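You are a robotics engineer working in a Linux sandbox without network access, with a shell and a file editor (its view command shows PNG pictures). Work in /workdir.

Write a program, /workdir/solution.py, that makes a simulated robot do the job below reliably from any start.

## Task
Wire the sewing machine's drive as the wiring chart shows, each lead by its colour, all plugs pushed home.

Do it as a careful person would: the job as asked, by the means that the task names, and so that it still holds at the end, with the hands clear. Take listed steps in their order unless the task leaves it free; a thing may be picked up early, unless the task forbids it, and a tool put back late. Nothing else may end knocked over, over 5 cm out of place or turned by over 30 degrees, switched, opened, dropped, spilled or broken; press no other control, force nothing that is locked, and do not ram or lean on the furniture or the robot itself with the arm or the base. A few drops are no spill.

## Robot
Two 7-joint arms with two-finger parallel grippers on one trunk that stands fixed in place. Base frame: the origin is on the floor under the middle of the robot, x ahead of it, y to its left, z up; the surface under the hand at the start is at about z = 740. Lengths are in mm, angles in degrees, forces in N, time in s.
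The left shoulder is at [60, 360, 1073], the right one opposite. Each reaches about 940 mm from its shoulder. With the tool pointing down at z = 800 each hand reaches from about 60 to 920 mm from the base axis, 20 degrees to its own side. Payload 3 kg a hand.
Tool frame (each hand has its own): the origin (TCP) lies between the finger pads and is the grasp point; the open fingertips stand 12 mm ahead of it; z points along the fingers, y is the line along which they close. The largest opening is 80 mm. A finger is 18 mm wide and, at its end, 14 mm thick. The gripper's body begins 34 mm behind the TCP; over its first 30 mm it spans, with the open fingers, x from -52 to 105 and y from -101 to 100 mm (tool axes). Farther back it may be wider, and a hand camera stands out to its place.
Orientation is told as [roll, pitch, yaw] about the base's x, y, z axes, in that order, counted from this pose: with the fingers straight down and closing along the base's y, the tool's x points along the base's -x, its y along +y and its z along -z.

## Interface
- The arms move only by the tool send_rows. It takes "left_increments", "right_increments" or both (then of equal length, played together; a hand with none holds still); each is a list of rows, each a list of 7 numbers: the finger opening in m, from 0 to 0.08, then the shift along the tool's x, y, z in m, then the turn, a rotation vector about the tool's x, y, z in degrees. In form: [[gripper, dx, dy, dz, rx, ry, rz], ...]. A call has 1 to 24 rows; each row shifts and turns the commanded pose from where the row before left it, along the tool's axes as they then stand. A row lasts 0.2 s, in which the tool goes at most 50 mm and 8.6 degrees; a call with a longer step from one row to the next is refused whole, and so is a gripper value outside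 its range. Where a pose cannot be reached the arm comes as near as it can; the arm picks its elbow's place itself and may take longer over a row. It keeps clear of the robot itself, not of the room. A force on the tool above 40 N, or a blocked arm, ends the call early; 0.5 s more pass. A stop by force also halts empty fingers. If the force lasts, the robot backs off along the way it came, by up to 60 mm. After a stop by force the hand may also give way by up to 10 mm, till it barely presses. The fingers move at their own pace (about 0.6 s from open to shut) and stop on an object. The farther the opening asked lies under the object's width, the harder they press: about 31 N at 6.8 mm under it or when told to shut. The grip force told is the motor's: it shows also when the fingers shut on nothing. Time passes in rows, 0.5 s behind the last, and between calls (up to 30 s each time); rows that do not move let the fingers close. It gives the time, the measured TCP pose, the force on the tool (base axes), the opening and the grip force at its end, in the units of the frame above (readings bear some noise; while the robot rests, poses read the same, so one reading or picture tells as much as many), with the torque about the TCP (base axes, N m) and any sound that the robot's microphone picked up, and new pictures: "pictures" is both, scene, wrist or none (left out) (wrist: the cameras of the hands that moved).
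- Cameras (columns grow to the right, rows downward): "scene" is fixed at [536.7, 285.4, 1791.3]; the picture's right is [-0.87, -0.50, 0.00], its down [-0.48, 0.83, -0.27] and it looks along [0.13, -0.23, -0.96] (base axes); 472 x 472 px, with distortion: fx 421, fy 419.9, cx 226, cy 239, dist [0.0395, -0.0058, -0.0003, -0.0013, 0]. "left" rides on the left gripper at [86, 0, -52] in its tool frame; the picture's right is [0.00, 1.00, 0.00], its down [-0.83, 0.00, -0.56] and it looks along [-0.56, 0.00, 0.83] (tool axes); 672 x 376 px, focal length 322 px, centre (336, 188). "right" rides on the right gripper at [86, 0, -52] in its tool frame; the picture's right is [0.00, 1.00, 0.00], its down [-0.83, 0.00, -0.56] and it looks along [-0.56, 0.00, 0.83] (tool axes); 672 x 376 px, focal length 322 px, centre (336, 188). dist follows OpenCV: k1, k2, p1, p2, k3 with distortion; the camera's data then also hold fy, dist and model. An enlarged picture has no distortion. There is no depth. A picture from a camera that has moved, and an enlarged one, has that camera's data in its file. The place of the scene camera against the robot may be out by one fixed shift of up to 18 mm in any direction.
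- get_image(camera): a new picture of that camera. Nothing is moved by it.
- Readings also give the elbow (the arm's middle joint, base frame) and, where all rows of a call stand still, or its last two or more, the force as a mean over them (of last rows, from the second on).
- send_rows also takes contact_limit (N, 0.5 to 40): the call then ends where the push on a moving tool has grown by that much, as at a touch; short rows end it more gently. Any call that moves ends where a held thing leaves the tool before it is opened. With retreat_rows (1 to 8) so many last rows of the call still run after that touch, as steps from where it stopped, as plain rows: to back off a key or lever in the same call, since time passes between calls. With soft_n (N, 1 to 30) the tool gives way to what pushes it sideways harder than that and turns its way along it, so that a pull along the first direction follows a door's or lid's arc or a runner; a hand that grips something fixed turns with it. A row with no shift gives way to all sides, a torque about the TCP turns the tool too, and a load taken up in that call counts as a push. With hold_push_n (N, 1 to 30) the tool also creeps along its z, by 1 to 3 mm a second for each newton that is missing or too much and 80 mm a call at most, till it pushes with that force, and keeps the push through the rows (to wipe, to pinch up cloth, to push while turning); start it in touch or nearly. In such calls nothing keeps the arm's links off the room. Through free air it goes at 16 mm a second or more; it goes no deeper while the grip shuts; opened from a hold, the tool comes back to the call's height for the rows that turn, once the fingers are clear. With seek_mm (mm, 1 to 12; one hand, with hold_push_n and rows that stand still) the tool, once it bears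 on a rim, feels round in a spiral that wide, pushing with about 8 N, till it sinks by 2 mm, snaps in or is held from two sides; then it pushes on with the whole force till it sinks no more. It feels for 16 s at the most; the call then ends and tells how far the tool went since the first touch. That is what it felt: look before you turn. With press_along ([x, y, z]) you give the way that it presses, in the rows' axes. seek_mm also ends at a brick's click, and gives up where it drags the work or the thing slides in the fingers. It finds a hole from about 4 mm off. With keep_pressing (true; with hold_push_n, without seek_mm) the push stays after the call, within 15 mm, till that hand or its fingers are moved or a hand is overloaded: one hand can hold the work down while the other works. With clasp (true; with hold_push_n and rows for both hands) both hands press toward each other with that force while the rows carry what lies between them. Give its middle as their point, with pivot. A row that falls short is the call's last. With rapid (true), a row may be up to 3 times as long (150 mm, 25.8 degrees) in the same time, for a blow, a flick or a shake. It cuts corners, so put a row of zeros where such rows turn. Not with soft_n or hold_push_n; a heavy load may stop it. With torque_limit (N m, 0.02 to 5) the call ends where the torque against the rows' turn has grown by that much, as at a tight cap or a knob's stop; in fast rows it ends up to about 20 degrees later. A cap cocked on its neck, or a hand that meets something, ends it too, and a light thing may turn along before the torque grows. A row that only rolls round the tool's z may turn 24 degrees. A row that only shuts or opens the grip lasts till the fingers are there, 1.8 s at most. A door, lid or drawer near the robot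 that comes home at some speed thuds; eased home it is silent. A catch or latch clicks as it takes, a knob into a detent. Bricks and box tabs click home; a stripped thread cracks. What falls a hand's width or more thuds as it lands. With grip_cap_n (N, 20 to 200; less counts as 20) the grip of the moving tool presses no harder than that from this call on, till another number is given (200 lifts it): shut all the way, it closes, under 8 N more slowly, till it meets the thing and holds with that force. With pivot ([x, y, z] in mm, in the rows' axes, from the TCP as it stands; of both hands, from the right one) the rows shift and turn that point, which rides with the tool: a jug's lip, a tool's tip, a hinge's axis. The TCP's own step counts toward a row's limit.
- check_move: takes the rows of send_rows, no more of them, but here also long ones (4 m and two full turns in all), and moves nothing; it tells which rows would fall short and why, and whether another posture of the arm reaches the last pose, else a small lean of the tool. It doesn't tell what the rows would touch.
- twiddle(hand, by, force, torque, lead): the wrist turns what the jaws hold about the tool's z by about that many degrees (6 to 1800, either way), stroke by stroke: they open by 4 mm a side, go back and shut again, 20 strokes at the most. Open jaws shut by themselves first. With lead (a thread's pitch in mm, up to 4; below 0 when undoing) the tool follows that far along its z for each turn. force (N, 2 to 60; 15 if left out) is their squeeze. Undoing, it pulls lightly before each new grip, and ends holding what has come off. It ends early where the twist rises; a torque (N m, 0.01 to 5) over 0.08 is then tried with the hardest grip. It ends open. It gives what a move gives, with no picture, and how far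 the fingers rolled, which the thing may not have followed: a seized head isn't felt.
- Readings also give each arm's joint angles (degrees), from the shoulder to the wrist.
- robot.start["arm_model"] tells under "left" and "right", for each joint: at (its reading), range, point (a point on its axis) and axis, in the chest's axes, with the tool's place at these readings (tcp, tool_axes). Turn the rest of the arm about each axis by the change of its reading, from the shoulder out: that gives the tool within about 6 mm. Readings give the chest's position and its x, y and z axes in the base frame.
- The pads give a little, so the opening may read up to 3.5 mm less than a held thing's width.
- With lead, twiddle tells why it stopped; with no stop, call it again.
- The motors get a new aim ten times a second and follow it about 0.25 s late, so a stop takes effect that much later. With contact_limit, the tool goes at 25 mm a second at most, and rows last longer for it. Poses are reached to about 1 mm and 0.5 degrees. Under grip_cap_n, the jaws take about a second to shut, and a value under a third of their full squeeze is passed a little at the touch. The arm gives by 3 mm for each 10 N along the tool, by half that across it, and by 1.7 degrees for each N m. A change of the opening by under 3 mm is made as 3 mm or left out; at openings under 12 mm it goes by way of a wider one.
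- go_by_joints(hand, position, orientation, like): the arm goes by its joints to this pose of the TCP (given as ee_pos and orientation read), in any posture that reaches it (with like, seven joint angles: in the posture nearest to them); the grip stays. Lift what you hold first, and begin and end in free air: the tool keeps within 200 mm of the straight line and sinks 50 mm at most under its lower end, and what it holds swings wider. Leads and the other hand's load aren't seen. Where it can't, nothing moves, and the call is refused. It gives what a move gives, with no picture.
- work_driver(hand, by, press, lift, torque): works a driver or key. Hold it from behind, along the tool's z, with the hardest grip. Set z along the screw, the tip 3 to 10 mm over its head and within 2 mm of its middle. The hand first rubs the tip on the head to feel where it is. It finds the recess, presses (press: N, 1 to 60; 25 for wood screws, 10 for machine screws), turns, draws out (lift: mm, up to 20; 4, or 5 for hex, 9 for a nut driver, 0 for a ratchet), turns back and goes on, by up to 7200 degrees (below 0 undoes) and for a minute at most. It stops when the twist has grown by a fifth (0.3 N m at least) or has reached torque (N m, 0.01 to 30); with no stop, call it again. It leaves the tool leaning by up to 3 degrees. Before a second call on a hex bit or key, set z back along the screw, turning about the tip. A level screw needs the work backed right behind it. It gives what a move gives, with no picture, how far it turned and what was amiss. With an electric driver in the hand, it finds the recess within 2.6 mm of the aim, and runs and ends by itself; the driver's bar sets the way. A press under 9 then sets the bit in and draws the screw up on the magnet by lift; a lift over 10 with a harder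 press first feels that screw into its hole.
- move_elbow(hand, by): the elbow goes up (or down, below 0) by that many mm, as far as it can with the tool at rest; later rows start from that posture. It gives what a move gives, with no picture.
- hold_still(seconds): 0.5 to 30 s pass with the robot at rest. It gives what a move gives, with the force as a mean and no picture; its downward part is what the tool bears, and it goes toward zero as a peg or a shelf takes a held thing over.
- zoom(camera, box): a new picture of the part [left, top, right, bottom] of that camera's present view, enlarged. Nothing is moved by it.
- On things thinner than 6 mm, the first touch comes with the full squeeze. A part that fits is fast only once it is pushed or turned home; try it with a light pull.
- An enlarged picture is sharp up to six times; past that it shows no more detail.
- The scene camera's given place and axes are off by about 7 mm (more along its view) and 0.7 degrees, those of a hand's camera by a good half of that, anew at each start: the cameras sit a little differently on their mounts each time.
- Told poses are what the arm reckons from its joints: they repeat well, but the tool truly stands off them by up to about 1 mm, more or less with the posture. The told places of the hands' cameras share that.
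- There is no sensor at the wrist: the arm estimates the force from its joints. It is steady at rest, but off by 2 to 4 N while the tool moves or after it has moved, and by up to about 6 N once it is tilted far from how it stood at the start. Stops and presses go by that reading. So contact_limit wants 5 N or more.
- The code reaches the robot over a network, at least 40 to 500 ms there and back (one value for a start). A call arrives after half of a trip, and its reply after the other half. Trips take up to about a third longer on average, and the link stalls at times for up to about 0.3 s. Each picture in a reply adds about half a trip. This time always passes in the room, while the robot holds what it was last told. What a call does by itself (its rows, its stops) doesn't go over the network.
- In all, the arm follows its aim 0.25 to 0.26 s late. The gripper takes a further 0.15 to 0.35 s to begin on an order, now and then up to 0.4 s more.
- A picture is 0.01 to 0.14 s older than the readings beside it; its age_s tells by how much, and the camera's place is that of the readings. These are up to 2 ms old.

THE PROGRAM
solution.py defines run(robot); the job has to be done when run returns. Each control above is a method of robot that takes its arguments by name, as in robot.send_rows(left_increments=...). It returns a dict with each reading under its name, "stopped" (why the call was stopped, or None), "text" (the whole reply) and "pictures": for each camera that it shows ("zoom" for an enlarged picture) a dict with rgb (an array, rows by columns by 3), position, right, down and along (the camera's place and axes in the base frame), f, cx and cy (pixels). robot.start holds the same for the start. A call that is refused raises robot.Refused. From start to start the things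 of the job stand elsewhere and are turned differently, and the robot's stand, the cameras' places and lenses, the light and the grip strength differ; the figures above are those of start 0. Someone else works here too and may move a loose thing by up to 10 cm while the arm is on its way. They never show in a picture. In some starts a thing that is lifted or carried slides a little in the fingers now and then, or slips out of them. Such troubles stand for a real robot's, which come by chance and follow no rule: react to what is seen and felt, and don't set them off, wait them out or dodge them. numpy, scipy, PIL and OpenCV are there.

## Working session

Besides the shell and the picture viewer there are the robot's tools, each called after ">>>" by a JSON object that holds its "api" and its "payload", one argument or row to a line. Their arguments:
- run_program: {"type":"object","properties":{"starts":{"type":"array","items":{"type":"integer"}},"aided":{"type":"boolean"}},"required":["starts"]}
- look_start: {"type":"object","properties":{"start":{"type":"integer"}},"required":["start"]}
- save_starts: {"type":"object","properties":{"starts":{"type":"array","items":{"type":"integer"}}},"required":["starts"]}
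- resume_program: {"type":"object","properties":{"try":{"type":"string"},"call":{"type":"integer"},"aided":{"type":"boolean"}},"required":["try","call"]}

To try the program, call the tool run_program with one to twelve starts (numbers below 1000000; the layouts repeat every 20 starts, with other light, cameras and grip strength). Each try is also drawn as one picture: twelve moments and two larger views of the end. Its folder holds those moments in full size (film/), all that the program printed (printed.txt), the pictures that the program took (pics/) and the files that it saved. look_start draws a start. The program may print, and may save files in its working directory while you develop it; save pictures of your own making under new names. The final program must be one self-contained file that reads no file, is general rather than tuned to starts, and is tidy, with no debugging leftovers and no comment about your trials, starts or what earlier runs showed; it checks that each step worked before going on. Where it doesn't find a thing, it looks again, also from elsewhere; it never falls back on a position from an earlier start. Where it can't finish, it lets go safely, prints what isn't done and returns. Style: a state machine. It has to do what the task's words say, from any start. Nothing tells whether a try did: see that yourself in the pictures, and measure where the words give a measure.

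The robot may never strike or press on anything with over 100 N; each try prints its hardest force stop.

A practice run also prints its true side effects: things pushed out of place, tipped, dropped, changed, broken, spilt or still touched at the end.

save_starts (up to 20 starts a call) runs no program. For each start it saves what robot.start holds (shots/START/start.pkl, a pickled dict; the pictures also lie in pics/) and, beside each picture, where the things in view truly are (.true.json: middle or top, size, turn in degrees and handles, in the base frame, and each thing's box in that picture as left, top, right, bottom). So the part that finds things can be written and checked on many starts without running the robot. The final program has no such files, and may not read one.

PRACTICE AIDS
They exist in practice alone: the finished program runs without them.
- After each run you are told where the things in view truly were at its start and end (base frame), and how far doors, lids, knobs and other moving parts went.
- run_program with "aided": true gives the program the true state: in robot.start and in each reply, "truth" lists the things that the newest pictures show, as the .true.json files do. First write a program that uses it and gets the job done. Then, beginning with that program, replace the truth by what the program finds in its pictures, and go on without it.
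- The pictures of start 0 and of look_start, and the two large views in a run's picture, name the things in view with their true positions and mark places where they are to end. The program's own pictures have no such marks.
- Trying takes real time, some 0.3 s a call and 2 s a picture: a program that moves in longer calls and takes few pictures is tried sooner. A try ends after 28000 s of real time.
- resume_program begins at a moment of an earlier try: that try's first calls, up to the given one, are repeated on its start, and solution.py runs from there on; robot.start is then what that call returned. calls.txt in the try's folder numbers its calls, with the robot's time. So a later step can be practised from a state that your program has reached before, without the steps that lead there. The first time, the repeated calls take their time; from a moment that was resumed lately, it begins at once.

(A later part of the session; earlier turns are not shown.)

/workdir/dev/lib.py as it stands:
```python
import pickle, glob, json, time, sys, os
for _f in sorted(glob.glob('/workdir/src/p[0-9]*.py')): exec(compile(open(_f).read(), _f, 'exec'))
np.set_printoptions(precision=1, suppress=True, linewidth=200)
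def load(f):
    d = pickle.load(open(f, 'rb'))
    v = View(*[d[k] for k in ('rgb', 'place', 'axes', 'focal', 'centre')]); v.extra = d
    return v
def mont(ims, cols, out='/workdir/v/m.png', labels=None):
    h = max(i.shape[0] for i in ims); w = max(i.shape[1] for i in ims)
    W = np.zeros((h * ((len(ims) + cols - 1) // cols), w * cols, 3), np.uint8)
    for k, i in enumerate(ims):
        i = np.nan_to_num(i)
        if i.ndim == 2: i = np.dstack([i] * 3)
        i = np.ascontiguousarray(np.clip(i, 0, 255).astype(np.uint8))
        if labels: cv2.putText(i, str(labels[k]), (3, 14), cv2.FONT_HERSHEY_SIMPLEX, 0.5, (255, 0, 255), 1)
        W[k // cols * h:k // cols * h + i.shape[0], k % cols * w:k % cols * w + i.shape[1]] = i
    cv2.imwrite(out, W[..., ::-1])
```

```bash
cd /workdir && ls runs | tail -20 && cat dev/s dev/l.sh dev/mkres.py && diff v/src033/p6_job.py src/p6_job.py; diff v/src033/p5_plan.py src/p5_plan.py
```

```text
030_start29
030_start32
030_start33
031_start23
032_start23
033_start30
033_start31
033_start34
033_start35
033_start36
033_start37
033_start38
033_start39
033_start40
033_start44
033_start45
033_start52
034_start44
035_start30
036_start30
#!/bin/bash
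python /workdir/dev/s.py "$1" | sed -E 's/( !!c[0-9]+ rise: HELD( <[^>]*>)?){3,}/ RISE-HELD…/; s/ \|E n1 [0-9.]+ \|P n[0-9] [0-9.]+(\([^)]*\))? snap/ ok/; s/the (left|right) hand has no free way to/NOWAY/g; s/( REF){2,}/ REF…/' | cut -c1-${2:-190}
#!/bin/bash
awk -v a=$2 -v b=$3 '{n=substr($2,2)+0; if (n>=a && n<=b) print}' /workdir/runs/$1/log.txt | grep -v -E "plugs |pic " | sed -E "$( [ -z "$4" ] && echo 's/J \[[^]]*\]//;') s/ +/ /g; s/\{'contact_limit': ([0-9]+)\}/L\1/; s/, / /g; s/send //; s/stopped in row/row/; s/\((left|right)\)//; s/^ ?[0-9.]+ //" | cut -c1-220
# usage: mkres.py RUN CALL bodyfile : builds solution.py that resumes with the job's state; bodyfile defines go(j)
import sys,re,pickle,glob,os,subprocess,numpy as np
run,call,body=sys.argv[1],int(sys.argv[2]),open(sys.argv[3]).read()
d='/workdir/runs/'+run
m=pickle.load(open(d+'/model.pk' if os.path.exists(d+'/model.pk') else '/workdir/shots/%s/start.pkl'%run.split('start')[1],'rb'))
model={k:m[k] for k in ('arm_model','chest position')}
sockets={};mounts={};seated={};hand='right'
for l in open(d+'/log.txt'):
    w=l.split()
    if len(w)<3 or not w[1].startswith('c'): continue
    if int(w[1][1:])>call: break
    if w[2]=='STATE': hand=w[4]
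    if w[2]=='pic':
        p=pickle.load(open(d+'/'+w[3]+'.pkl','rb'))
        if p['sockets']: sockets[p['hand']]={k:v.tolist() for k,v in p['sockets'].items()}; mounts[p['hand']]=p['mount'].tolist()
        seated={k:v.tolist() for k,v in p['seated'].items()}; sock=p['socket']
    if w[2]=='NOTE' and w[3]=='push_home': seated[sock]=sockets[hand][sock]
subprocess.run(['/workdir/b.sh'])
open('/workdir/solution.py','a').write(f'''
{body}
def run(robot):
    r = _Robot(robot); r.start = dict(robot.start, **{model!r})
    j = _job[0] = Job(r)
    if {hand!r} == 'left': j.hand, j.other = j.other, j.hand
    for h in j.hand, j.other:
        if h.name in {sockets!r}:
            j.sockets[h] = {{k: np.array(v) for k, v in {sockets!r}[h.name].items()}}; h.mount = np.array({mounts!r}[h.name])
        h.opening = 0 if r.start[h.name + '_finger_force'] > 15 else h.width
    j.bench = j.hand.bench = j.other.bench = Bench(np.mean([j.sockets[j.hand][n] for n in '123456'], 0))
    j.bench.seated = {{k: np.array(v) for k, v in {seated!r}.items()}}
    try: go(j)
    except Exception: log(traceback.format_exc()); builtins.print(traceback.format_exc()[-300:])
def run_from(j, state):
    j.survey, first = state, j.survey
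    def once():
        j.survey = first; return state()
    once.__name__ = state.__name__; j.survey = once; j.run()
    builtins.print('END t=%d' % _T[0], 'vacant', [n for c in CHART for n in j.vacant(c)], 'troubles', j.troubles)
def until(j, state, colour):
    look = j.look
    def look2():
        return look() if j.vacant(colour) and j.hand in [h for h in (j.hand, j.other) if colour in j.leads(h)] else None
    look2.__name__ = 'look'; j.look = look2; run_from(j, state)
def spy(j, target, place):
    o = j.other; d = target - place
    yaw = np.degrees(np.arctan2(d[1], d[0])); lean = np.degrees(np.arctan2(np.hypot(d[0], d[1]), -d[2])) - 34
    o.aim_camera(place, yaw, lean); return o.look()
''')
31c31
<         self.home_gaps, self.has_seated = {}, False
---
>         self.home_gaps, self.last_seen, self.has_seated = {}, {}, False
110,112c110,111
<         if self.misses:
<             return self.choose
<         self.home_gaps = self.gaps() | self.home_gaps
---
>         if not self.misses:
>             self.home_gaps = self.gaps() | self.home_gaps
123c122,125
<         """Seeks each missing plug at the end of its cord. A cord that rises out of sight from its socket hangs on the hand."""
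---
>         """Seeks each missing plug at the end of its cord. A cord that rises out of sight from its socket hangs on the hand.
> 
>         A cord is to be tugged if it goes over the table's edge, or if its plug isn't seen from any place.
>         """
127,133c129,139
<             if len(ends) == 1:
<                 cord = trace_cord(self.overview, self.maps[colour], ends[0], 70)
<                 if len(cord) > 12:
<                     self.plugs.append(plug_at_end(self.overview, self.maps, colour, cord))
<                 elif ends[0].seated and self.tries['shed', colour] < 3:
<                     self.tries['shed', colour] += 1
<                     return self.shed
---
>             if len(ends) != 1:
>                 continue
>             cord = trace_cord(self.overview, self.maps[colour], self.bench.area, ends[0], 70)
>             if len(cord) > 12:
>                 plug = plug_at_end(self.overview, self.maps, colour, cord)
>                 hangs = np.any(cord[-1, :2] < self.bench.area[0] + 12) and self.tries[colour] < 8
>                 if plug.match or hangs or self.misses == len(OUTLOOKS) - 1:
>                     self.plugs.append(plug)
>             elif ends[0].seated and not self.misses and self.tries['shed', colour] < 3:
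>                 self.tries['shed', colour] += 1
>                 return self.shed
165c171
<         """The plugs of a lead that the overview shows on the table."""
---
>         """The plugs of a lead that the overview shows on the table. A faint match will do where one has just been seen."""
169c175,176
<             return apart and plug.placed(20 * X[None])[0, 0] < self.bench.face and plug.match > 0.45 - 0.06 * self.misses
---
>             known = any(np.linalg.norm(plug.middle - seen.middle) < 12 for seen in self.last_seen.get(colour, []))
>             return apart and plug.placed(20 * X[None])[0, 0] < self.bench.face and (known or plug.match > 0.45 - 0.06 * self.misses)
171c178,181
<         return list(filter(is_loose, find_plugs(self.overview, self.maps, self.bench.area, colour)))[:len(self.vacant(colour))]
---
>         plugs = list(filter(is_loose, find_plugs(self.overview, self.maps, self.bench.area, colour)))[:len(self.vacant(colour))]
>         if plugs and colour in self.leads(self.hand):
>             self.last_seen[colour] = plugs
>         return plugs
193c203
<                     rank = 55 + 30 * ramp(self.bench.face - plug.x, 60, 110) + (self.bench.face - plug.x) / 50 + 4 * covered
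---
>                     rank = 55 + 30 * ramp(self.bench.face - plug.x, 60, 110) + (self.bench.face - plug.x) / 50 + 6 * covered
294a305,306
>         if hand.width < 7:
>             return self.tug
334a347,357
>         return self.put_down
> 
>     def tug(self):
>         """Draws the held cord in an arch, so that it clears its neighbours, and a hanging plug comes up onto the table."""
>         hand, plug = self.hand, self.grasp.plug
>         height = np.clip(np.linalg.norm(hand.tcp - plug.middle) / 2, 22, 70) + min(plug.unseen, 220)
>         self.grasp = self.new_place()
>         point, axes = self.grasp.pose()
>         hand.feel(hand.aim[0] + min(height, 70) * Z)
>         hand.feel(np.r_[point[0], (hand.tcp[1] + point[1]) / 2, point[2] + height], axes)
>         hand.feel(point + 22 * Z)
80c80
<         self.cord = trace_cord(view, maps[plug.colour], plug, 26)
---
>         self.cord = trace_cord(view, maps[plug.colour], bench.area, plug, 26)
182,184c182,185
<         """Where the hand may draw a held cord to, so that the plug follows onto the open table."""
<         held, end = grasp.pose()[0][:2], self.plug.middle[:2]
<         hands = grid(self.bench.face - np.arange(110, 260, 12), grasp.y + np.arange(-140, 141, 20), [grasp.yaw])
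---
>         """Where the hand may draw a held cord to, so that the plug follows onto the open table, the best first."""
>         plug, face = self.plug, self.bench.face
>         held, end = grasp.pose()[0][:2], plug.middle[:2]
>         hands = grid(face - np.arange(110, 260, 12), grasp.y + np.arange(-240, 241, 20), [grasp.yaw])
186,188c187,192
<         drawn = end + away * np.maximum(0, 1 - tether / np.linalg.norm(away, axis=1))[:, None]
<         cost = np.abs(self.bench.face - drawn[:, 0] - 140) / 12 + np.linalg.norm(hands[:, :2] - held, axis=1) / 60
<         cost += 6 * ramp(np.linalg.norm(drawn - end, axis=1), 80, 30) - 2 * away @ (held - end) / np.linalg.norm(away, axis=1) / tether
---
>         distance = np.linalg.norm(away, axis=1)
>         gain = np.maximum(0, distance - tether) - plug.unseen
>         drawn = face - end[0] - gain * away[:, 0] / distance
>         cost = np.maximum(0, np.abs(drawn - 150) - 70) / 8 + np.linalg.norm(hands[:, :2] - held, axis=1) / 40
>         cost += 6 * ramp(gain, 80, 30) - 2 * away @ (held - end) / distance / tether
>         cost += 6 * ramp(face - hands[:, 0], 150, 230) * (not anchors)
190c194
<             reach = max(np.linalg.norm(held - anchor[:2]), (CORD_REACH - tether) * bool(self.plug.match))
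---
>             reach = max(np.linalg.norm(held - anchor[:2]), CORD_REACH - tether - plug.unseen)
197c201,202
<         If the plug is squared, the fingers have turned it into line as they shut.
---
>         If the plug is squared, the fingers have turned it into line as they shut. If it is taken ahead, the other plug
>         of its lead is dragged along, and toward the units.
207,212c212,218
<         cost += np.hypot(*shift.T) / 40 + np.abs(shift @ heading(plug.yaw)[:2]) / 50 + np.abs(swing) / 30
<         cost += 4 * ramp(np.hypot(*shift.T), 25, 12)
<         for other in self.neighbours:
<             if other.colour == plug.colour and np.linalg.norm(other.middle - plug.middle) < 90:
<                 across = heading(plug.yaw + 90)[:2]
<                 cost += 6 * ((laid[:, :2] - other.middle[:2]) @ across * ((plug.middle - other.middle)[:2] @ across) < 0)
---
>         along, across = heading(plug.yaw)[:2], heading(plug.yaw + 90)[:2]
>         cost += np.hypot(*shift.T) / 40 + np.abs(shift @ along) / 50 + np.abs(swing) / 30 + 4 * ramp(np.hypot(*shift.T), 25, 12)
>         for twin in (other.middle[:2] for other in self.neighbours if other.colour == plug.colour):
>             if np.linalg.norm(twin - plug.middle[:2]) < 90:
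>                 cost += 6 * ((laid[:, :2] - twin) @ across * ((plug.middle[:2] - twin) @ across) < 0)
>             if bench.face - twin[0] < FAR_ENOUGH:
>                 cost += np.maximum(0, shift @ along - 15) / 10
220,222c226,228
<         cost = np.min([self.hindrance(moved(sprung + skew * Z, -HOLD_BACK), LEAN * each, (plug.width + 10) * each, cost + abs(skew) / 40)
<                        for skew in (-35, 0, 35)], 0)
<         return self.placings(grasp, hands, cost)
---
>         retaken = np.min([self.hindrance(moved(sprung + skew * Z, -HOLD_BACK), LEAN * each, (plug.width + 10) * each, cost + abs(skew) / 40)
>                           for skew in (-35, 0, 35)], 0)
>         return self.placings(grasp, hands, np.minimum(retaken, cost + 2) if self.reserved else retaken)
```

```bash
cd /workdir && for r in runs/034* runs/035* runs/036*; do echo == $r; cut -c1-220 $r/log.txt | grep -vE 'check' | head -70; done
```

```text
== runs/034_start44
   0.0 c0 STATE look left
 461.6 c1     go_b l  [521.4, 200.3, 1030.9] [0.1, 21.0, 0.1] F [2.4, -1.3, -1.4] w 40.0 0.1 J [  8   4   9 117   5  79  15] 
 461.6 c2     pic 001_look
 461.6 c2 STATE choose left
 461.6 c2   plugs yellow(468.7 53.6 -126 m0.93) yellow(436.8 71.2 -118 m0.87) red(635.1 -127.2 -87 m0.48) green(404.6 169.6 -82 m0.81) black(465.4 -94.4 75 m0.73) blue(479.2 -29.2 71 m0.76) red(486.5 -139.7 69 m0.27)
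 461.6 c2   grasp red(635.1 -127.2 -87 m0.48) CORD (593 -2 -22) sk30 ln22 op36 c12.8 None cpu 2.0
 461.6 c2 STATE approach left
 466.9 c3     go_b l  [533.4, 99.3, 988.3] [-1.0, 0.1, -8.4] F [2.2, -1.2, -1.1] w 40.0 0.0 J [ 26   4   2 126   1  49  20] 
 468.6 c4     go_b l  [584.0, -1.7, 865.3] [-0.1, -21.9, -21.5] F [1.5, 0.2, -0.8] w 40.0 0.1 J [ 47  27 -12 123  -2   9  18] 
 470.2 c5     send l  [584.7, -1.8, 814.9] [-0.1, -22.0, -21.5] F [1.5, -0.4, -0.6] w 0.0 25.0 J [ 46  34 -10 121  -1   4  18] 
 470.2 c5 STATE straddle left
 472.3 c7     send l {'contact_limit': 10} [593.0, -2.2, 778.2] [-0.1, -21.9, -21.5] F [-0.4, -1.4, -0.8] w 0.0 24.9 J [ 44  40  -9 118  -1   1  17] 
 473.5 c8     send l  [592.9, -2.1, 778.2] [-0.1, -21.9, -21.5] F [-0.3, -1.5, -0.7] w 35.8 0.1 J [ 44  40  -9 118  -1   1  17] 
 473.5 c8 STATE take left
 475.6 c9     send l {'contact_limit': 8} [593.3, -1.7, 754.7] [-0.1, -21.9, -21.5] F [0.2, -0.3, -0.1] w 35.8 0.1 J [ 44  44  -9 116  -1  -1  18] 
 483.4 c10     send l  [593.4, -1.6, 754.7] [-0.1, -21.9, -21.5] F [0.2, -0.4, 0.0] w 2.9 21.4 J [ 43  44  -9 116  -1  -1  18] 
 483.4 c10   NOTE took w 2.9 dz -0.3 tug
 483.4 c10 STATE tug left
 486.7 c12     send l {'contact_limit': 10} [592.9, -2.0, 820.9] [-0.1, -21.9, -21.5] F [0.8, 1.1, -3.2] w 2.9 21.9 J [ 45  34 -10 120  -2   5  17] 
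 491.0 c14     send l {'contact_limit': 10} [522.4, 58.2, 820.4] [-0.1, -21.9, -21.5] F [-0.1, -1.6, -0.9] w 2.9 22.1 J [ 47  25 -13 139  -2  -5  17] 
 494.6 c16     send l {'contact_limit': 10} [522.6, 118.4, 776.1] [-0.1, -21.9, -21.5] F [0.1, -1.4, -1.1] w 2.9 21.5 J [ 36  30  -8 142  -6 -14  14] 
 494.6 c16   NOTE spot CORD (523 118 -22) sk30 ln22 op36 c3.1 w 2.9
 494.6 c16 STATE put_down left
 496.8 c17     send l {'contact_limit': 8} [522.9, 118.4, 754.9] [-0.1, -21.9, -21.5] F [0.9, -0.6, -0.8] w 2.9 21.3 J [ 36  34  -8 140  -6 -16  14] 
 498.2 c18     send l  [522.9, 118.4, 754.9] [-0.1, -21.9, -21.5] F [0.9, -0.6, -1.2] w 11.8 0.1 J [ 36  34  -8 140  -6 -16  14] 
 498.2 c18 STATE rise left
 500.3 c20     send l {'contact_limit': 10} [519.7, 118.3, 790.2] [-0.1, -21.9, -21.5] F [0.9, 0.1, -2.5] w 11.8 0.1 J [ 36  28  -9 143  -6 -12  14] 
 501.7 c22     send l {'contact_limit': 10} [520.2, 118.4, 809.6] [0.1, 0.1, -21.5] F [1.5, -1.3, -0.1] w 39.7 0.0 J [ 24  23   3 133  -3  24   8] 
 509.2 c24     send l {'contact_limit': 10} [519.6, 117.9, 979.4] [0.1, 0.0, -21.5] F [2.0, -1.9, -1.5] w 39.7 0.0 J [ 23   2   5 131   0  47   7] 
 509.2 c24 STATE look left
 510.7 c25     go_b l  [521.1, 199.4, 1030.6] [-0.1, 21.1, -0.1] F [1.2, -1.1, -2.2] w 39.7 0.1 J [ 17   4   0 117   6  79  14] 
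 510.7 c26     pic 002_look
 510.7 c26 STATE choose left
 510.7 c26   plugs yellow(437.1 71.2 -124 m0.89) yellow(467.8 52.5 -121 m0.82) green(404.6 169.7 -82 m0.83) black(465.1 -92.8 72 m0.75) blue(479.3 -28.8 70 m0.78)
 510.7 c26   grasp yellow(467.8 52.5 -121 m0.82) BEHIND (472 60 -121) sk0 ln30 op23 RUN22 c3.0 encoder cpu 0.5
 510.7 c26 STATE approach left
 516.8 c27     go_b l  [483.3, 78.4, 865.6] [-0.1, -30.0, -121.3] F [-0.3, 0.6, -0.7] w 39.7 0.2 J [ -10   20   37  133   30   38 -121] 
 518.4 c28     send l  [484.4, 78.4, 815.2] [-0.2, -30.0, -121.2] F [-0.3, -1.0, -1.1] w 0.0 25.4 J [  -8   28   35  132   28   32 -122] 
 518.4 c29     pic 003_approach
 518.4 c29 STATE straddle left
 521.0 c31     send l {'contact_limit': 10} [483.8, 79.0, 774.3] [-0.2, -30.0, -121.2] F [0.6, -0.3, -0.4] w 0.0 25.2 J [  -6   34   33  130   26   27 -123] 
 522.1 c32     send l  [483.7, 79.0, 774.3] [-0.2, -30.0, -121.2] F [0.6, -0.3, -0.4] w 23.0 0.0 J [  -6   34   33  130   26   27 -123] 
 522.1 c32 STATE take left
 523.4 c33     send l {'contact_limit': 8} [484.1, 79.3, 773.1] [-0.1, -30.0, -121.3] F [-0.2, -0.1, -0.2] T [-0.39, 0.2, 0.31] w 23.0 0.0 J [  -6   34   33  130   26   27 -123] stopped in row 3 (left): touch
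 524.1 c34     send l  [483.3, 79.5, 773.1] [-0.1, -30.0, -121.2] F [0.2, -0.1, -0.3] w 23.0 0.0 J [  -6   34   33  131   26   27 -123] 
 524.1 c34 PRINT take: the fingers met something at the yellow plug
 524.1 c34 STATE recover left
 524.1 c34 STATE rise left
 526.2 c36     send l {'contact_limit': 10} [480.4, 79.1, 809.3] [-0.1, -30.0, -121.2] F [-0.7, 0.7, -2.3] w 23.0 0.2 J [  -8   28   35  132   28   31 -122] 
 528.0 c38     send l {'contact_limit': 10} [479.6, 79.1, 829.4] [0.2, -0.1, -121.0] F [1.8, -0.9, -2.7] w 40.0 0.0 J [ 22  18  11 136  -8  26 -82] 
 534.6 c40     send l {'contact_limit': 10} [479.1, 79.0, 979.5] [0.2, -0.2, -121.1] F [1.0, 0.6, -3.0] w 40.0 0.1 J [ 20   0  14 134   0  46 -88] 
 534.6 c40 STATE look left
 537.8 c41     go_b l  [521.1, 200.1, 1030.4] [0.1, 20.9, 0.1] F [2.1, -0.1, -1.5] w 40.0 0.1 J [ 12   4   5 117   6  79  15] 
 537.8 c42     pic 004_look
== runs/035_start30
   0.0 c0 STATE look left
 509.1 c1     go_b l  [520.5, 249.7, 1030.8] [-0.1, 20.8, -0.1] F [-1.1, 0.3, 0.8] w 40.2 0.0 J [-12   2  24 120   4  79  11] 
 509.1 c2     pic 001_look
 509.1 c2 STATE choose left
 509.1 c2   plugs yellow(503.0 202.5 -81 m0.90) yellow(466.9 198.5 -82 m0.87) red(526.7 -44.2 -92 m0.78) red(635.4 5.7 -90 m0.78) green(385.4 121.2 -99 m0.53) blue(416.6 -7.9 98 m0.62) white(468.5 79.8 119 m0.69)
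 509.1 c2   grasp red(635.4 5.7 -90 m0.78) CORD (576 193 -35) sk15 ln30 op18 c14.0 None cpu 2.1
 509.1 c2 STATE approach left
 514.7 c3     go_b l  [525.8, 221.4, 987.9] [-5.9, -3.7, -17.9] F [-1.7, 1.0, -0.2] w 40.2 0.1 J [-16  -6  32 139  14  44 -13] 
 516.8 c4     go_b l  [569.6, 192.7, 866.1] [0.1, -29.9, -34.6] F [-1.4, 0.4, -2.0] w 40.2 0.1 J [-19  21  35 146   3 -12 -26] 
 518.4 c5     send l  [569.8, 192.7, 815.2] [0.1, -29.9, -34.6] F [-0.8, 0.9, -1.0] w 0.0 18.7 J [-12  30  28 144   4 -18 -29] 
 518.4 c5 STATE straddle left
 520.5 c7     send l {'contact_limit': 10} [575.9, 192.4, 778.2] [0.1, -29.9, -34.5] F [-1.2, 0.6, -1.3] w 0.0 17.8 J [ -9  37  24 140   4 -22 -31] 
 521.7 c8     send l  [575.9, 192.4, 778.1] [0.1, -29.9, -34.5] F [-1.2, 0.7, -1.4] w 17.9 0.1 J [ -9  37  24 140   4 -22 -31] 
 521.7 c8 STATE take left
 523.9 c9     send l {'contact_limit': 8} [576.6, 192.4, 755.2] [0.1, -29.9, -34.5] F [-0.4, 0.8, -1.4] w 17.9 0.2 J [ -8  41  23 138   3 -24 -31] 
 526.7 c10     send l  [576.6, 192.4, 755.2] [0.1, -29.9, -34.5] F [-0.4, 0.9, -1.4] w 2.9 23.6 J [ -8  41  23 138   3 -24 -31] 
 526.7 c10   NOTE took w 2.9 dz -0.2 tug
 526.7 c10 STATE tug left
 530.2 c12     send l {'contact_limit': 10} [575.8, 192.3, 825.6] [0.1, -29.8, -34.6] F [-0.5, 0.2, -1.6] w 2.9 23.7 J [-12  28  28 143   3 -16 -28] 
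 534.2 c14     send l {'contact_limit': 10} [497.9, 163.0, 825.4] [0.1, -29.9, -34.5] F [-0.7, 0.3, -1.7] w 2.9 23.9 J [ -6  24  29 154   8 -25 -24] 
 537.1 c16     send l {'contact_limit': 10} [498.0, 132.2, 777.0] [0.1, -29.9, -34.5] F [-1.0, 0.0, -1.6] w 2.9 23.8 J [  4  34  24 148  13 -31 -27] 
 537.1 c16   NOTE spot CORD (498 133 -35) sk15 ln30 op18 c15.7 w 2.9
 537.1 c16 STATE put_down left
 539.3 c17     send l {'contact_limit': 8} [497.8, 132.5, 756.5] [0.1, -29.9, -34.6] F [-0.3, -0.2, -1.8] w 2.9 24.1 J [  7  38  20 147   9 -33 -24] 
 540.5 c18     send l  [497.8, 132.5, 756.5] [0.1, -29.9, -34.6] F [-0.3, -0.3, -1.9] w 11.8 0.0 J [  7  38  20 147   9 -33 -24] 
 540.5 c18 STATE rise left
 542.6 c20     send l {'contact_limit': 10} [495.1, 131.9, 791.5] [0.1, -29.9, -34.6] F [-0.1, -0.2, -2.2] w 11.8 0.1 J [  6  31  22 150  10 -29 -22] 
 544.5 c22     send l {'contact_limit': 10} [495.3, 132.2, 811.5] [0.1, 0.1, -34.6] F [-0.2, -0.2, -0.8] w 39.8 0.0 J [ 41  20 -12 138  10  22 -14] 
 551.9 c24     send l {'contact_limit': 10} [494.9, 132.0, 980.0] [0.1, -0.1, -34.7] F [-1.0, 0.3, -1.2] w 39.8 0.1 J [ 42  -3 -14 136  -1  46  -6] 
 551.9 c24 STATE look left
 553.5 c25     go_b l  [520.5, 250.0, 1031.2] [0.1, 20.9, 0.0] F [-2.7, -1.4, -0.5] w 39.8 0.2 J [ 33   2 -21 120   5  79  10] 
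 553.5 c26     pic 002_look
 553.5 c26 STATE choose left
 553.5 c26   plugs yellow(501.1 202.6 -90 m0.91) yellow(466.7 198.3 -85 m0.86) red(502.9 -40.9 -104 m0.84) red(626.4 -20.4 -52 m0.78) green(385.7 121.8 -99 m0.53) blue(417.1 -7.9 98 m0.60) white(468.6 79.8 118 m0.75)
 553.5 c26   grasp red(626.4 -20.4 -52 m0.78) CORD (590 24 -22) sk30 ln22 op36 c10.3 None cpu 1.6
 553.5 c26 STATE approach left
 558.6 c27     go_b l  [531.9, 136.7, 988.5] [2.3, -1.1, -9.7] F [-0.4, 1.5, 0.5] w 39.8 0.2 J [ 39   1 -13 130  -3  48  18] 
 560.3 c28     go_b l  [582.5, 23.3, 864.9] [0.2, -22.1, -22.4] F [-0.4, -0.3, -1.7] w 39.8 0.1 J [ 44  26 -11 127  -1   7  14] 
 561.9 c29     send l  [582.8, 23.8, 814.2] [0.1, -22.1, -22.4] F [-0.5, -0.4, -2.1] w 0.0 18.7 J [ 43  33 -10 125  -1   1  14] 
 561.9 c29 STATE straddle left
 564.1 c31     send l {'contact_limit': 10} [590.1, 23.1, 778.1] [0.1, -22.1, -22.4] F [-0.1, 0.6, -2.2] w 0.0 18.6 J [ 41  39  -8 122   0  -2  14] 
 565.3 c32     send l  [590.3, 23.5, 778.1] [0.1, -22.1, -22.4] F [0.1, 0.8, -2.2] w 36.0 0.0 J [ 41  39  -8 122   0  -2  14] 
 565.3 c32 STATE take left
 567.5 c33     send l {'contact_limit': 8} [590.1, 23.7, 754.9] [0.1, -22.1, -22.4] F [-0.6, 0.1, -1.7] w 36.0 0.0 J [ 41  42  -8 120   0  -4  14] 
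 570.1 c34     send l  [590.1, 23.8, 754.8] [0.1, -22.1, -22.4] F [-0.7, 0.1, -1.7] w 3.2 24.0 J [ 41  42  -8 120   0  -4  14] 
 570.1 c34   NOTE took w 3.2 dz -0.2 tug
 570.1 c34 STATE tug left
 571.9 c36     send l {'contact_limit': 10} [589.9, 24.2, 782.8] [0.1, -22.0, -22.4] F [-0.6, -0.8, -1.5] w 3.2 24.1 J [ 41  38  -8 122   0  -1  14] 
 575.9 c38     send l {'contact_limit': 10} [510.0, 44.1, 782.9] [0.1, -22.1, -22.4] F [-1.1, 0.2, -2.2] w 3.2 23.9 J [ 49  32 -12 137   1 -10  16] 
 577.4 c40     send l {'contact_limit': 10} [509.4, 63.8, 776.3] [0.1, -22.1, -22.4] F [-0.9, 0.1, -3.3] w 3.2 24.4 J [ 46  32 -11 139   0 -12  15] 
 577.4 c40   NOTE spot CORD (510 64 -22) sk30 ln22 op36 c0.3 w 3.2
 577.4 c40 STATE put_down left
 579.6 c41     send l {'contact_limit': 8} [510.2, 63.8, 755.3] [0.1, -22.1, -22.4] F [-0.8, 0.2, -3.2] w 3.2 23.2 J [ 45  36 -10 138   0 -14  15] 
 580.8 c42     send l  [510.2, 63.8, 755.2] [0.1, -22.1, -22.4] F [-0.8, 0.2, -3.4] w 12.2 0.0 J [ 45  36 -10 138   0 -14  15] 
 580.8 c42 STATE rise left
 582.9 c44     send l {'contact_limit': 10} [507.1, 63.7, 790.8] [0.1, -22.1, -22.4] F [-1.0, 0.7, -2.6] w 12.2 0.1 J [ 47  29 -12 140   1 -10  15] 
 584.5 c46     send l {'contact_limit': 10} [506.6, 63.9, 810.3] [0.0, -0.2, -22.4] F [-1.1, 0.5, 0.1] w 40.2 0.0 J [ 36  24  -2 130   2  26  10] 
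 592.0 c48     send l {'contact_limit': 10} [507.0, 63.8, 979.3] [0.0, -0.3, -22.4] F [-0.6, 0.2, -1.4] w 40.2 0.0 J [ 36   4  -2 128   0  48  11] 
 592.0 c48 STATE look left
 593.7 c49     go_b l  [520.4, 249.4, 1030.7] [0.1, 21.0, 0.0] F [-2.4, 0.2, 0.4] w 40.2 0.0 J [ 38   2 -27 120   5  79  10] 
 593.7 c50     pic 003_look
== runs/036_start30
   0.0 c0 STATE look left
 661.8 c1     go_b l  [520.8, 249.9, 1030.4] [0.0, 21.0, 0.0] F [-1.5, 0.5, 0.6] w 40.5 0.0 J [ 39   2 -28 120   5  79   9] 
 661.8 c2     pic 001_look
 661.8 c2 STATE choose left
 661.8 c2   plugs red(529.4 52.3 -69 m0.86) blue(416.7 -8.7 98 m0.61) white(468.5 79.1 118 m0.65) green(338.0 418.1 230 m0.00)
 661.8 c2   grasp green(338.0 418.1 230 m0.00) CORD (352 436 50) sk-180 ln30 op26 c8.4 None cpu 0.6
 661.8 c2 STATE approach left
 666.4 c3     go_b l  [436.2, 342.6, 947.8] [-16.2, 41.2, -144.4] F [3.8, 0.6, -0.5] w 40.5 0.1 J [ -7 -19  22 163 -62  40 -72] 
 670.0 c4     go_b l  [351.6, 435.9, 865.1] [0.2, -29.9, 49.8] F [1.7, 0.2, -1.2] w 40.5 0.1 J [ -78  -22   65  164 -128   -2 -193] 
 671.7 c5     send l  [352.1, 435.1, 815.5] [0.3, -29.9, 49.8] F [1.1, 0.2, -0.6] w 0.0 17.2 J [ -91    1   74  166 -125   20 -204] 
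 671.7 c5 STATE straddle left
 674.0 c7     send l {'contact_limit': 10} [350.9, 435.3, 774.2] [0.2, -29.9, 49.8] F [2.0, 0.8, -0.3] w 0.0 16.6 J [ -79   20   57  165 -130   38 -208] 
 675.1 c8     send l  [351.7, 435.2, 774.4] [0.2, -29.9, 49.8] F [2.0, 1.0, -0.6] w 25.9 0.0 J [ -79   20   57  165 -130   38 -208] 
 675.1 c8 STATE take left
 677.1 c9     send l {'contact_limit': 8} [351.8, 435.6, 755.2] [0.1, -29.9, 49.8] F [1.3, 1.5, 0.0] w 25.9 0.1 J [ -63   21   43  163 -134   38 -202] 
 680.5 c10     send l  [351.4, 435.6, 755.7] [0.2, -29.8, 49.8] F [0.6, 2.0, -0.5] w 3.2 24.5 J [ -63   21   43  163 -134   38 -202] 
 680.5 c10   NOTE took w 3.2 dz 0.3 tug
 680.5 c10 STATE tug left
 684.0 c12     send l {'contact_limit': 10} [354.0, 436.0, 824.8] [0.2, -29.9, 49.8] F [6.3, 1.8, -2.7] w 3.2 23.5 J [ -63   -3   47  166 -124   17 -205] 
 684.0 c13     SHORT left hand would fall short: row 13, 14 (row 13: joint 5, 6 at its end (1 is at the shoulder); short by 19.0 mm and 1.0 degrees; another posture of the arm reaches the last pose)
 684.9 c14     send l {'contact_limit': 10} [354.0, 435.9, 824.9] [0.2, -29.9, 49.8] F [6.2, 1.8, -2.6] w 3.2 24.0 J [ -63   -3   47  166 -124   17 -205] 
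 684.9 c14 PRINT tug: the left hand has no free way to [534. 336. 987.]
 684.9 c14 STATE recover left
 686.0 c15     send l {'contact_limit': 8} [354.7, 436.4, 824.8] [0.1, -29.9, 49.8] F [4.4, 1.5, -2.1] w 3.2 23.9 J [ -64   -3   47  166 -124   17 -205] 
 689.4 c16     send l {'contact_limit': 8} [353.7, 435.8, 757.5] [0.2, -29.8, 49.8] F [-0.6, 1.0, 1.4] w 3.2 24.0 J [ -64   21   44  163 -133   37 -202] 
 690.9 c17     send l  [354.7, 435.9, 757.7] [0.2, -29.8, 49.8] F [0.6, 0.6, -1.0] w 12.2 0.0 J [ -63   21   44  163 -133   37 -203] 
 690.9 c17 STATE rise left
 693.1 c19     send l {'contact_limit': 10} [351.3, 435.4, 793.6] [0.2, -29.8, 49.8] F [2.0, 0.9, -2.1] w 12.2 0.0 J [ -64    8   47  165 -128   27 -202] 
 695.7 c21     send l {'contact_limit': 10} [350.9, 435.4, 814.4] [0.0, 0.0, 50.1] F [-1.1, -1.0, -1.3] w 40.2 0.1 J [  29   25  -55  147 -130  -27 -199] 
 695.7 c22     SHORT left hand would fall short: row 5, 6, 7, 8, 9 (row 5: joint 5, 6 at its end (1 is at the shoulder); short by 16.0 mm and 0.0 degrees; another posture of the arm reaches the last pose)
 696.6 c23     send l {'contact_limit': 10} [351.1, 435.6, 814.2] [0.0, 0.0, 50.1] F [-0.9, -1.0, -1.0] w 40.2 0.0 J [  29   25  -55  147 -130  -27 -199] 
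 696.6 c24    REFUSED go_by_joints it found no way there; nothing moved
 696.6 c24 STATE unhook left
 698.3 c25     send l  [351.0, 435.6, 814.2] [0.0, 0.0, 50.1] F [-0.9, -1.0, -1.0] w 40.2 0.0 J [  29   25  -55  147 -130  -27 -199] 
 700.7 c26     send l {'contact_limit': 8} [351.9, 434.5, 815.8] [0.4, -0.1, 3.9] F [-0.4, -0.7, 0.6] w 40.2 0.0 J [   2   18  -20  142 -164  -22 -208] left hand out of reach, approached as far as the arm can: row 9 (row
 702.3 c27     send l {'contact_limit': 8} [351.2, 434.4, 814.9] [12.5, 7.3, 25.3] F [-0.9, 1.1, 1.9] w 40.2 0.1 J [  28   30  -40  135 -164  -33 -179] left hand out of reach, approached as far as the arm can: row 5 (row
 703.9 c28     send l {'contact_limit': 8} [351.4, 434.7, 814.5] [0.1, 9.7, 1.3] F [-1.9, 0.1, 1.0] w 40.2 0.1 J [   9   26  -26  135 -164  -32 -209] left hand out of reach, approached as far as the arm can: row 5 (row 5
 705.0 c29     send l {'contact_limit': 8} [349.8, 433.8, 813.0] [5.9, 10.2, 13.1] F [-0.8, -0.6, 0.9] w 40.2 0.0 J [  17   28  -32  135 -165  -33 -194] left hand out of reach, approached as far as the arm can: row 3 (ro
 706.1 c30     send l {'contact_limit': 8} [348.2, 433.2, 818.1] [5.8, 9.7, 13.0] F [-0.3, -0.7, 0.6] w 40.2 0.1 J [  18   26  -33  136 -165  -32 -194] left hand out of reach, approached as far as the arm can: row 2 (row
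 706.1 c30   NOTE UNHOOK c24 z74
 706.1 c30 STATE rise left
 707.5 c32     send l {'contact_limit': 10} [348.8, 433.7, 838.4] [0.3, 0.1, 11.8] F [-1.1, -0.5, 0.3] w 40.2 0.1 J [  12   15  -31  143 -163  -25 -202] 
 707.5 c33     SHORT left hand would fall short: row 4, 5, 6, 7, 8 (row 4: joint 5, 6 at its end (1 is at the shoulder); short by 18.0 mm and 0.0 degrees; another posture of the arm reaches the last pose)
 708.4 c34     send l {'contact_limit': 10} [349.0, 433.7, 838.4] [0.4, 0.2, 11.9] F [-0.9, -0.6, 0.3] w 40.2 0.1 J [  12   15  -31  143 -163  -25 -202] 
 708.4 c34 STATE unhook left
 709.8 c35     send l  [349.0, 433.7, 838.3] [0.4, 0.2, 11.9] F [-0.8, -0.7, 0.3] w 20.2 0.0 J [  12   15  -31  143 -163  -25 -202] 
 711.3 c36     send l {'contact_limit': 8} [349.5, 450.5, 827.1] [0.0, 0.2, 7.1] F [-1.4, 0.1, 0.6] w 20.2 0.0 J [   3   17  -25  142 -163  -24 -210] left hand out of reach, approached as far as the arm can: row 4 (row 4
 712.9 c37     send l {'contact_limit': 8} [349.1, 466.1, 819.3] [13.5, 7.1, 24.4] F [-2.1, 0.6, 1.3] w 20.2 0.0 J [  26   31  -43  134 -165  -33 -184] left hand out of reach, approached as far as the arm can: row 5 (row
 714.2 c38     send l {'contact_limit': 8} [349.1, 464.7, 819.0] [3.4, 9.7, 4.9] F [-1.4, -0.1, 0.4] w 20.2 0.1 J [  12   26  -32  134 -165  -32 -208] left hand out of reach, approached as far as the arm can: row 4 (row 
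 715.4 c39     send l {'contact_limit': 8} [347.8, 464.8, 820.4] [8.6, 8.8, 16.6] F [-1.3, 0.4, 0.6] w 20.2 0.1 J [  19   28  -38  135 -165  -33 -194] left hand out of reach, approached as far as the arm can: row 3 (row 
 716.7 c40     send l {'contact_limit': 8} [345.5, 462.0, 832.4] [8.5, 7.8, 16.5] F [-0.6, -0.1, 1.1] w 20.2 0.1 J [  23   26  -42  136 -165  -33 -194] left hand out of reach, approached as far as the arm can: row 3 (row
 716.7 c40   NOTE UNHOOK c34 z98
 716.7 c40 STATE rise left
 718.2 c42     send l {'contact_limit': 10} [346.0, 462.0, 852.0] [-0.1, 0.1, 15.2] F [-0.7, -1.0, 0.2] w 40.2 0.0 J [  13   14  -38  142 -161  -28 -206] 
 718.2 c43     SHORT left hand would fall short: row 3, 4, 5, 6, 7 (row 3: joint 5, 6 at its end (1 is at the shoulder); short by 17.0 mm and 0.0 degrees; another posture of the arm reaches the last pose)
 719.1 c44     send l {'contact_limit': 10} [345.8, 462.3, 852.0] [-0.1, 0.1, 15.3] F [-0.7, -1.0, 0.1] w 40.2 0.1 J [  13   14  -38  142 -161  -28 -206] 
 721.7 c45     go_b l  [320.5, 462.0, 933.4] [-18.9, 11.0, 106.5] F [0.0, 1.1, -3.2] w 40.2 0.0 J [ -16  -14  -25  158 -152  -25 -138] 
 724.8 c46     go_b l  [295.0, 462.2, 1015.9] [-9.9, 33.1, -162.0] F [1.4, 2.4, -0.5] w 40.2 0.0 J [ -53  -49   18  166 -150  -30  -38] 
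 724.8 c47    REFUSED go_by_joints it found no way there; nothing moved
 730.3 c48     go_b l  [345.9, 461.9, 980.2] [0.0, 0.0, 15.5] F [-2.1, 0.0, -0.4] w 40.2 0.0 J [-61 -51  46 166  40  61 -34] 
 731.1 c49     send l {'contact_limit': 10} [345.8, 461.9, 980.3] [0.0, 0.0, 15.4] F [-2.1, -0.1, -0.4] w 40.2 0.0 J [-61 -51  46 166  40  61 -34] 
 731.1 c49 STATE look left
 733.4 c50     go_b l  [520.4, 249.4, 1030.7] [0.0, 20.9, -0.1] F [-1.8, 0.8, 1.3] w 40.2 0.0 J [-48   4  61 120   1  79  13] 
 733.4 c51     pic 002_look
 733.4 c51 STATE choose left
 733.4 c51   plugs red(529.5 52.7 -70 m0.86) blue(416.7 -8.2 98 m0.61) white(468.5 79.8 119 m0.72) green(334.2 438.7 205 m0.00)
 733.4 c51   grasp green(334.2 438.7 205 m0.00) CORD (359 451 205) sk0 ln10 op26 c8.4 None cpu 0.6
 733.4 c51 STATE approach left
 740.5 c52     go_b l  [359.6, 450.8, 864.1] [0.0, -10.1, -155.0] F [-1.0, -0.5, 1.5] w 40.2 0.1 J [ -22  -10    5  165    4   35 -176] 
 742.1 c53     send l  [359.4, 450.9, 814.5] [0.0, -10.1, -155.0] F [-1.7, 0.4, 1.6] w 0.0 17.7 J [ -22    2    5  165    3   24 -175] 
```

```bash
cd /workdir && ls runs/034_start44 runs/034_start44/film && cat dev/at.py && C=3 Z=0.85 python dev/at.py 034_44:2 034_44:26 034_44:29 034_44:42
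```

```text
runs/034_start44:
001_look.pkl
002_look.pkl
003_approach.pkl
004_look.pkl
calls.txt
film
film.png
log.txt
pics
printed.txt
solution.py

runs/034_start44/film:
00_0s.png
01_25s.png
02_54s.png
03_85s.png
04_115s.png
05_149s.png
06_192s.png
07_239s.png
08_306s.png
09_363s.png
10_448s.png
11_538s.png
# usage: at.py RUN:CALL[:n] ... : the last n (2) pictures before each call
exec(open('/workdir/dev/lib.py').read())
ims=[];labels=[];cols=int(os.environ.get('C',3));z=float(os.environ.get('Z',0.85))
for a in sys.argv[1:]:
    p=a.split(':'); run=glob.glob('/workdir/runs/'+p[0].replace('_','_start') if 'start' not in p[0] else '/workdir/runs/'+p[0])[0]; n=int(p[2]) if len(p)>2 else 2
    pics=[(l.split()[3],l.split()[1]) for l in open(run+'/log.txt') if ' pic ' in l and int(l.split()[1][1:])<=int(p[1])][-n:]
    for f,c in pics:
        ims.append(cv2.resize(load(f'{run}/{f}.pkl').rgb[::-1,::-1],None,fx=z,fy=z,interpolation=cv2.INTER_AREA)); labels.append(f'{p[0]} {c} {f[4:]}')
mont(ims,cols,labels=labels)
```

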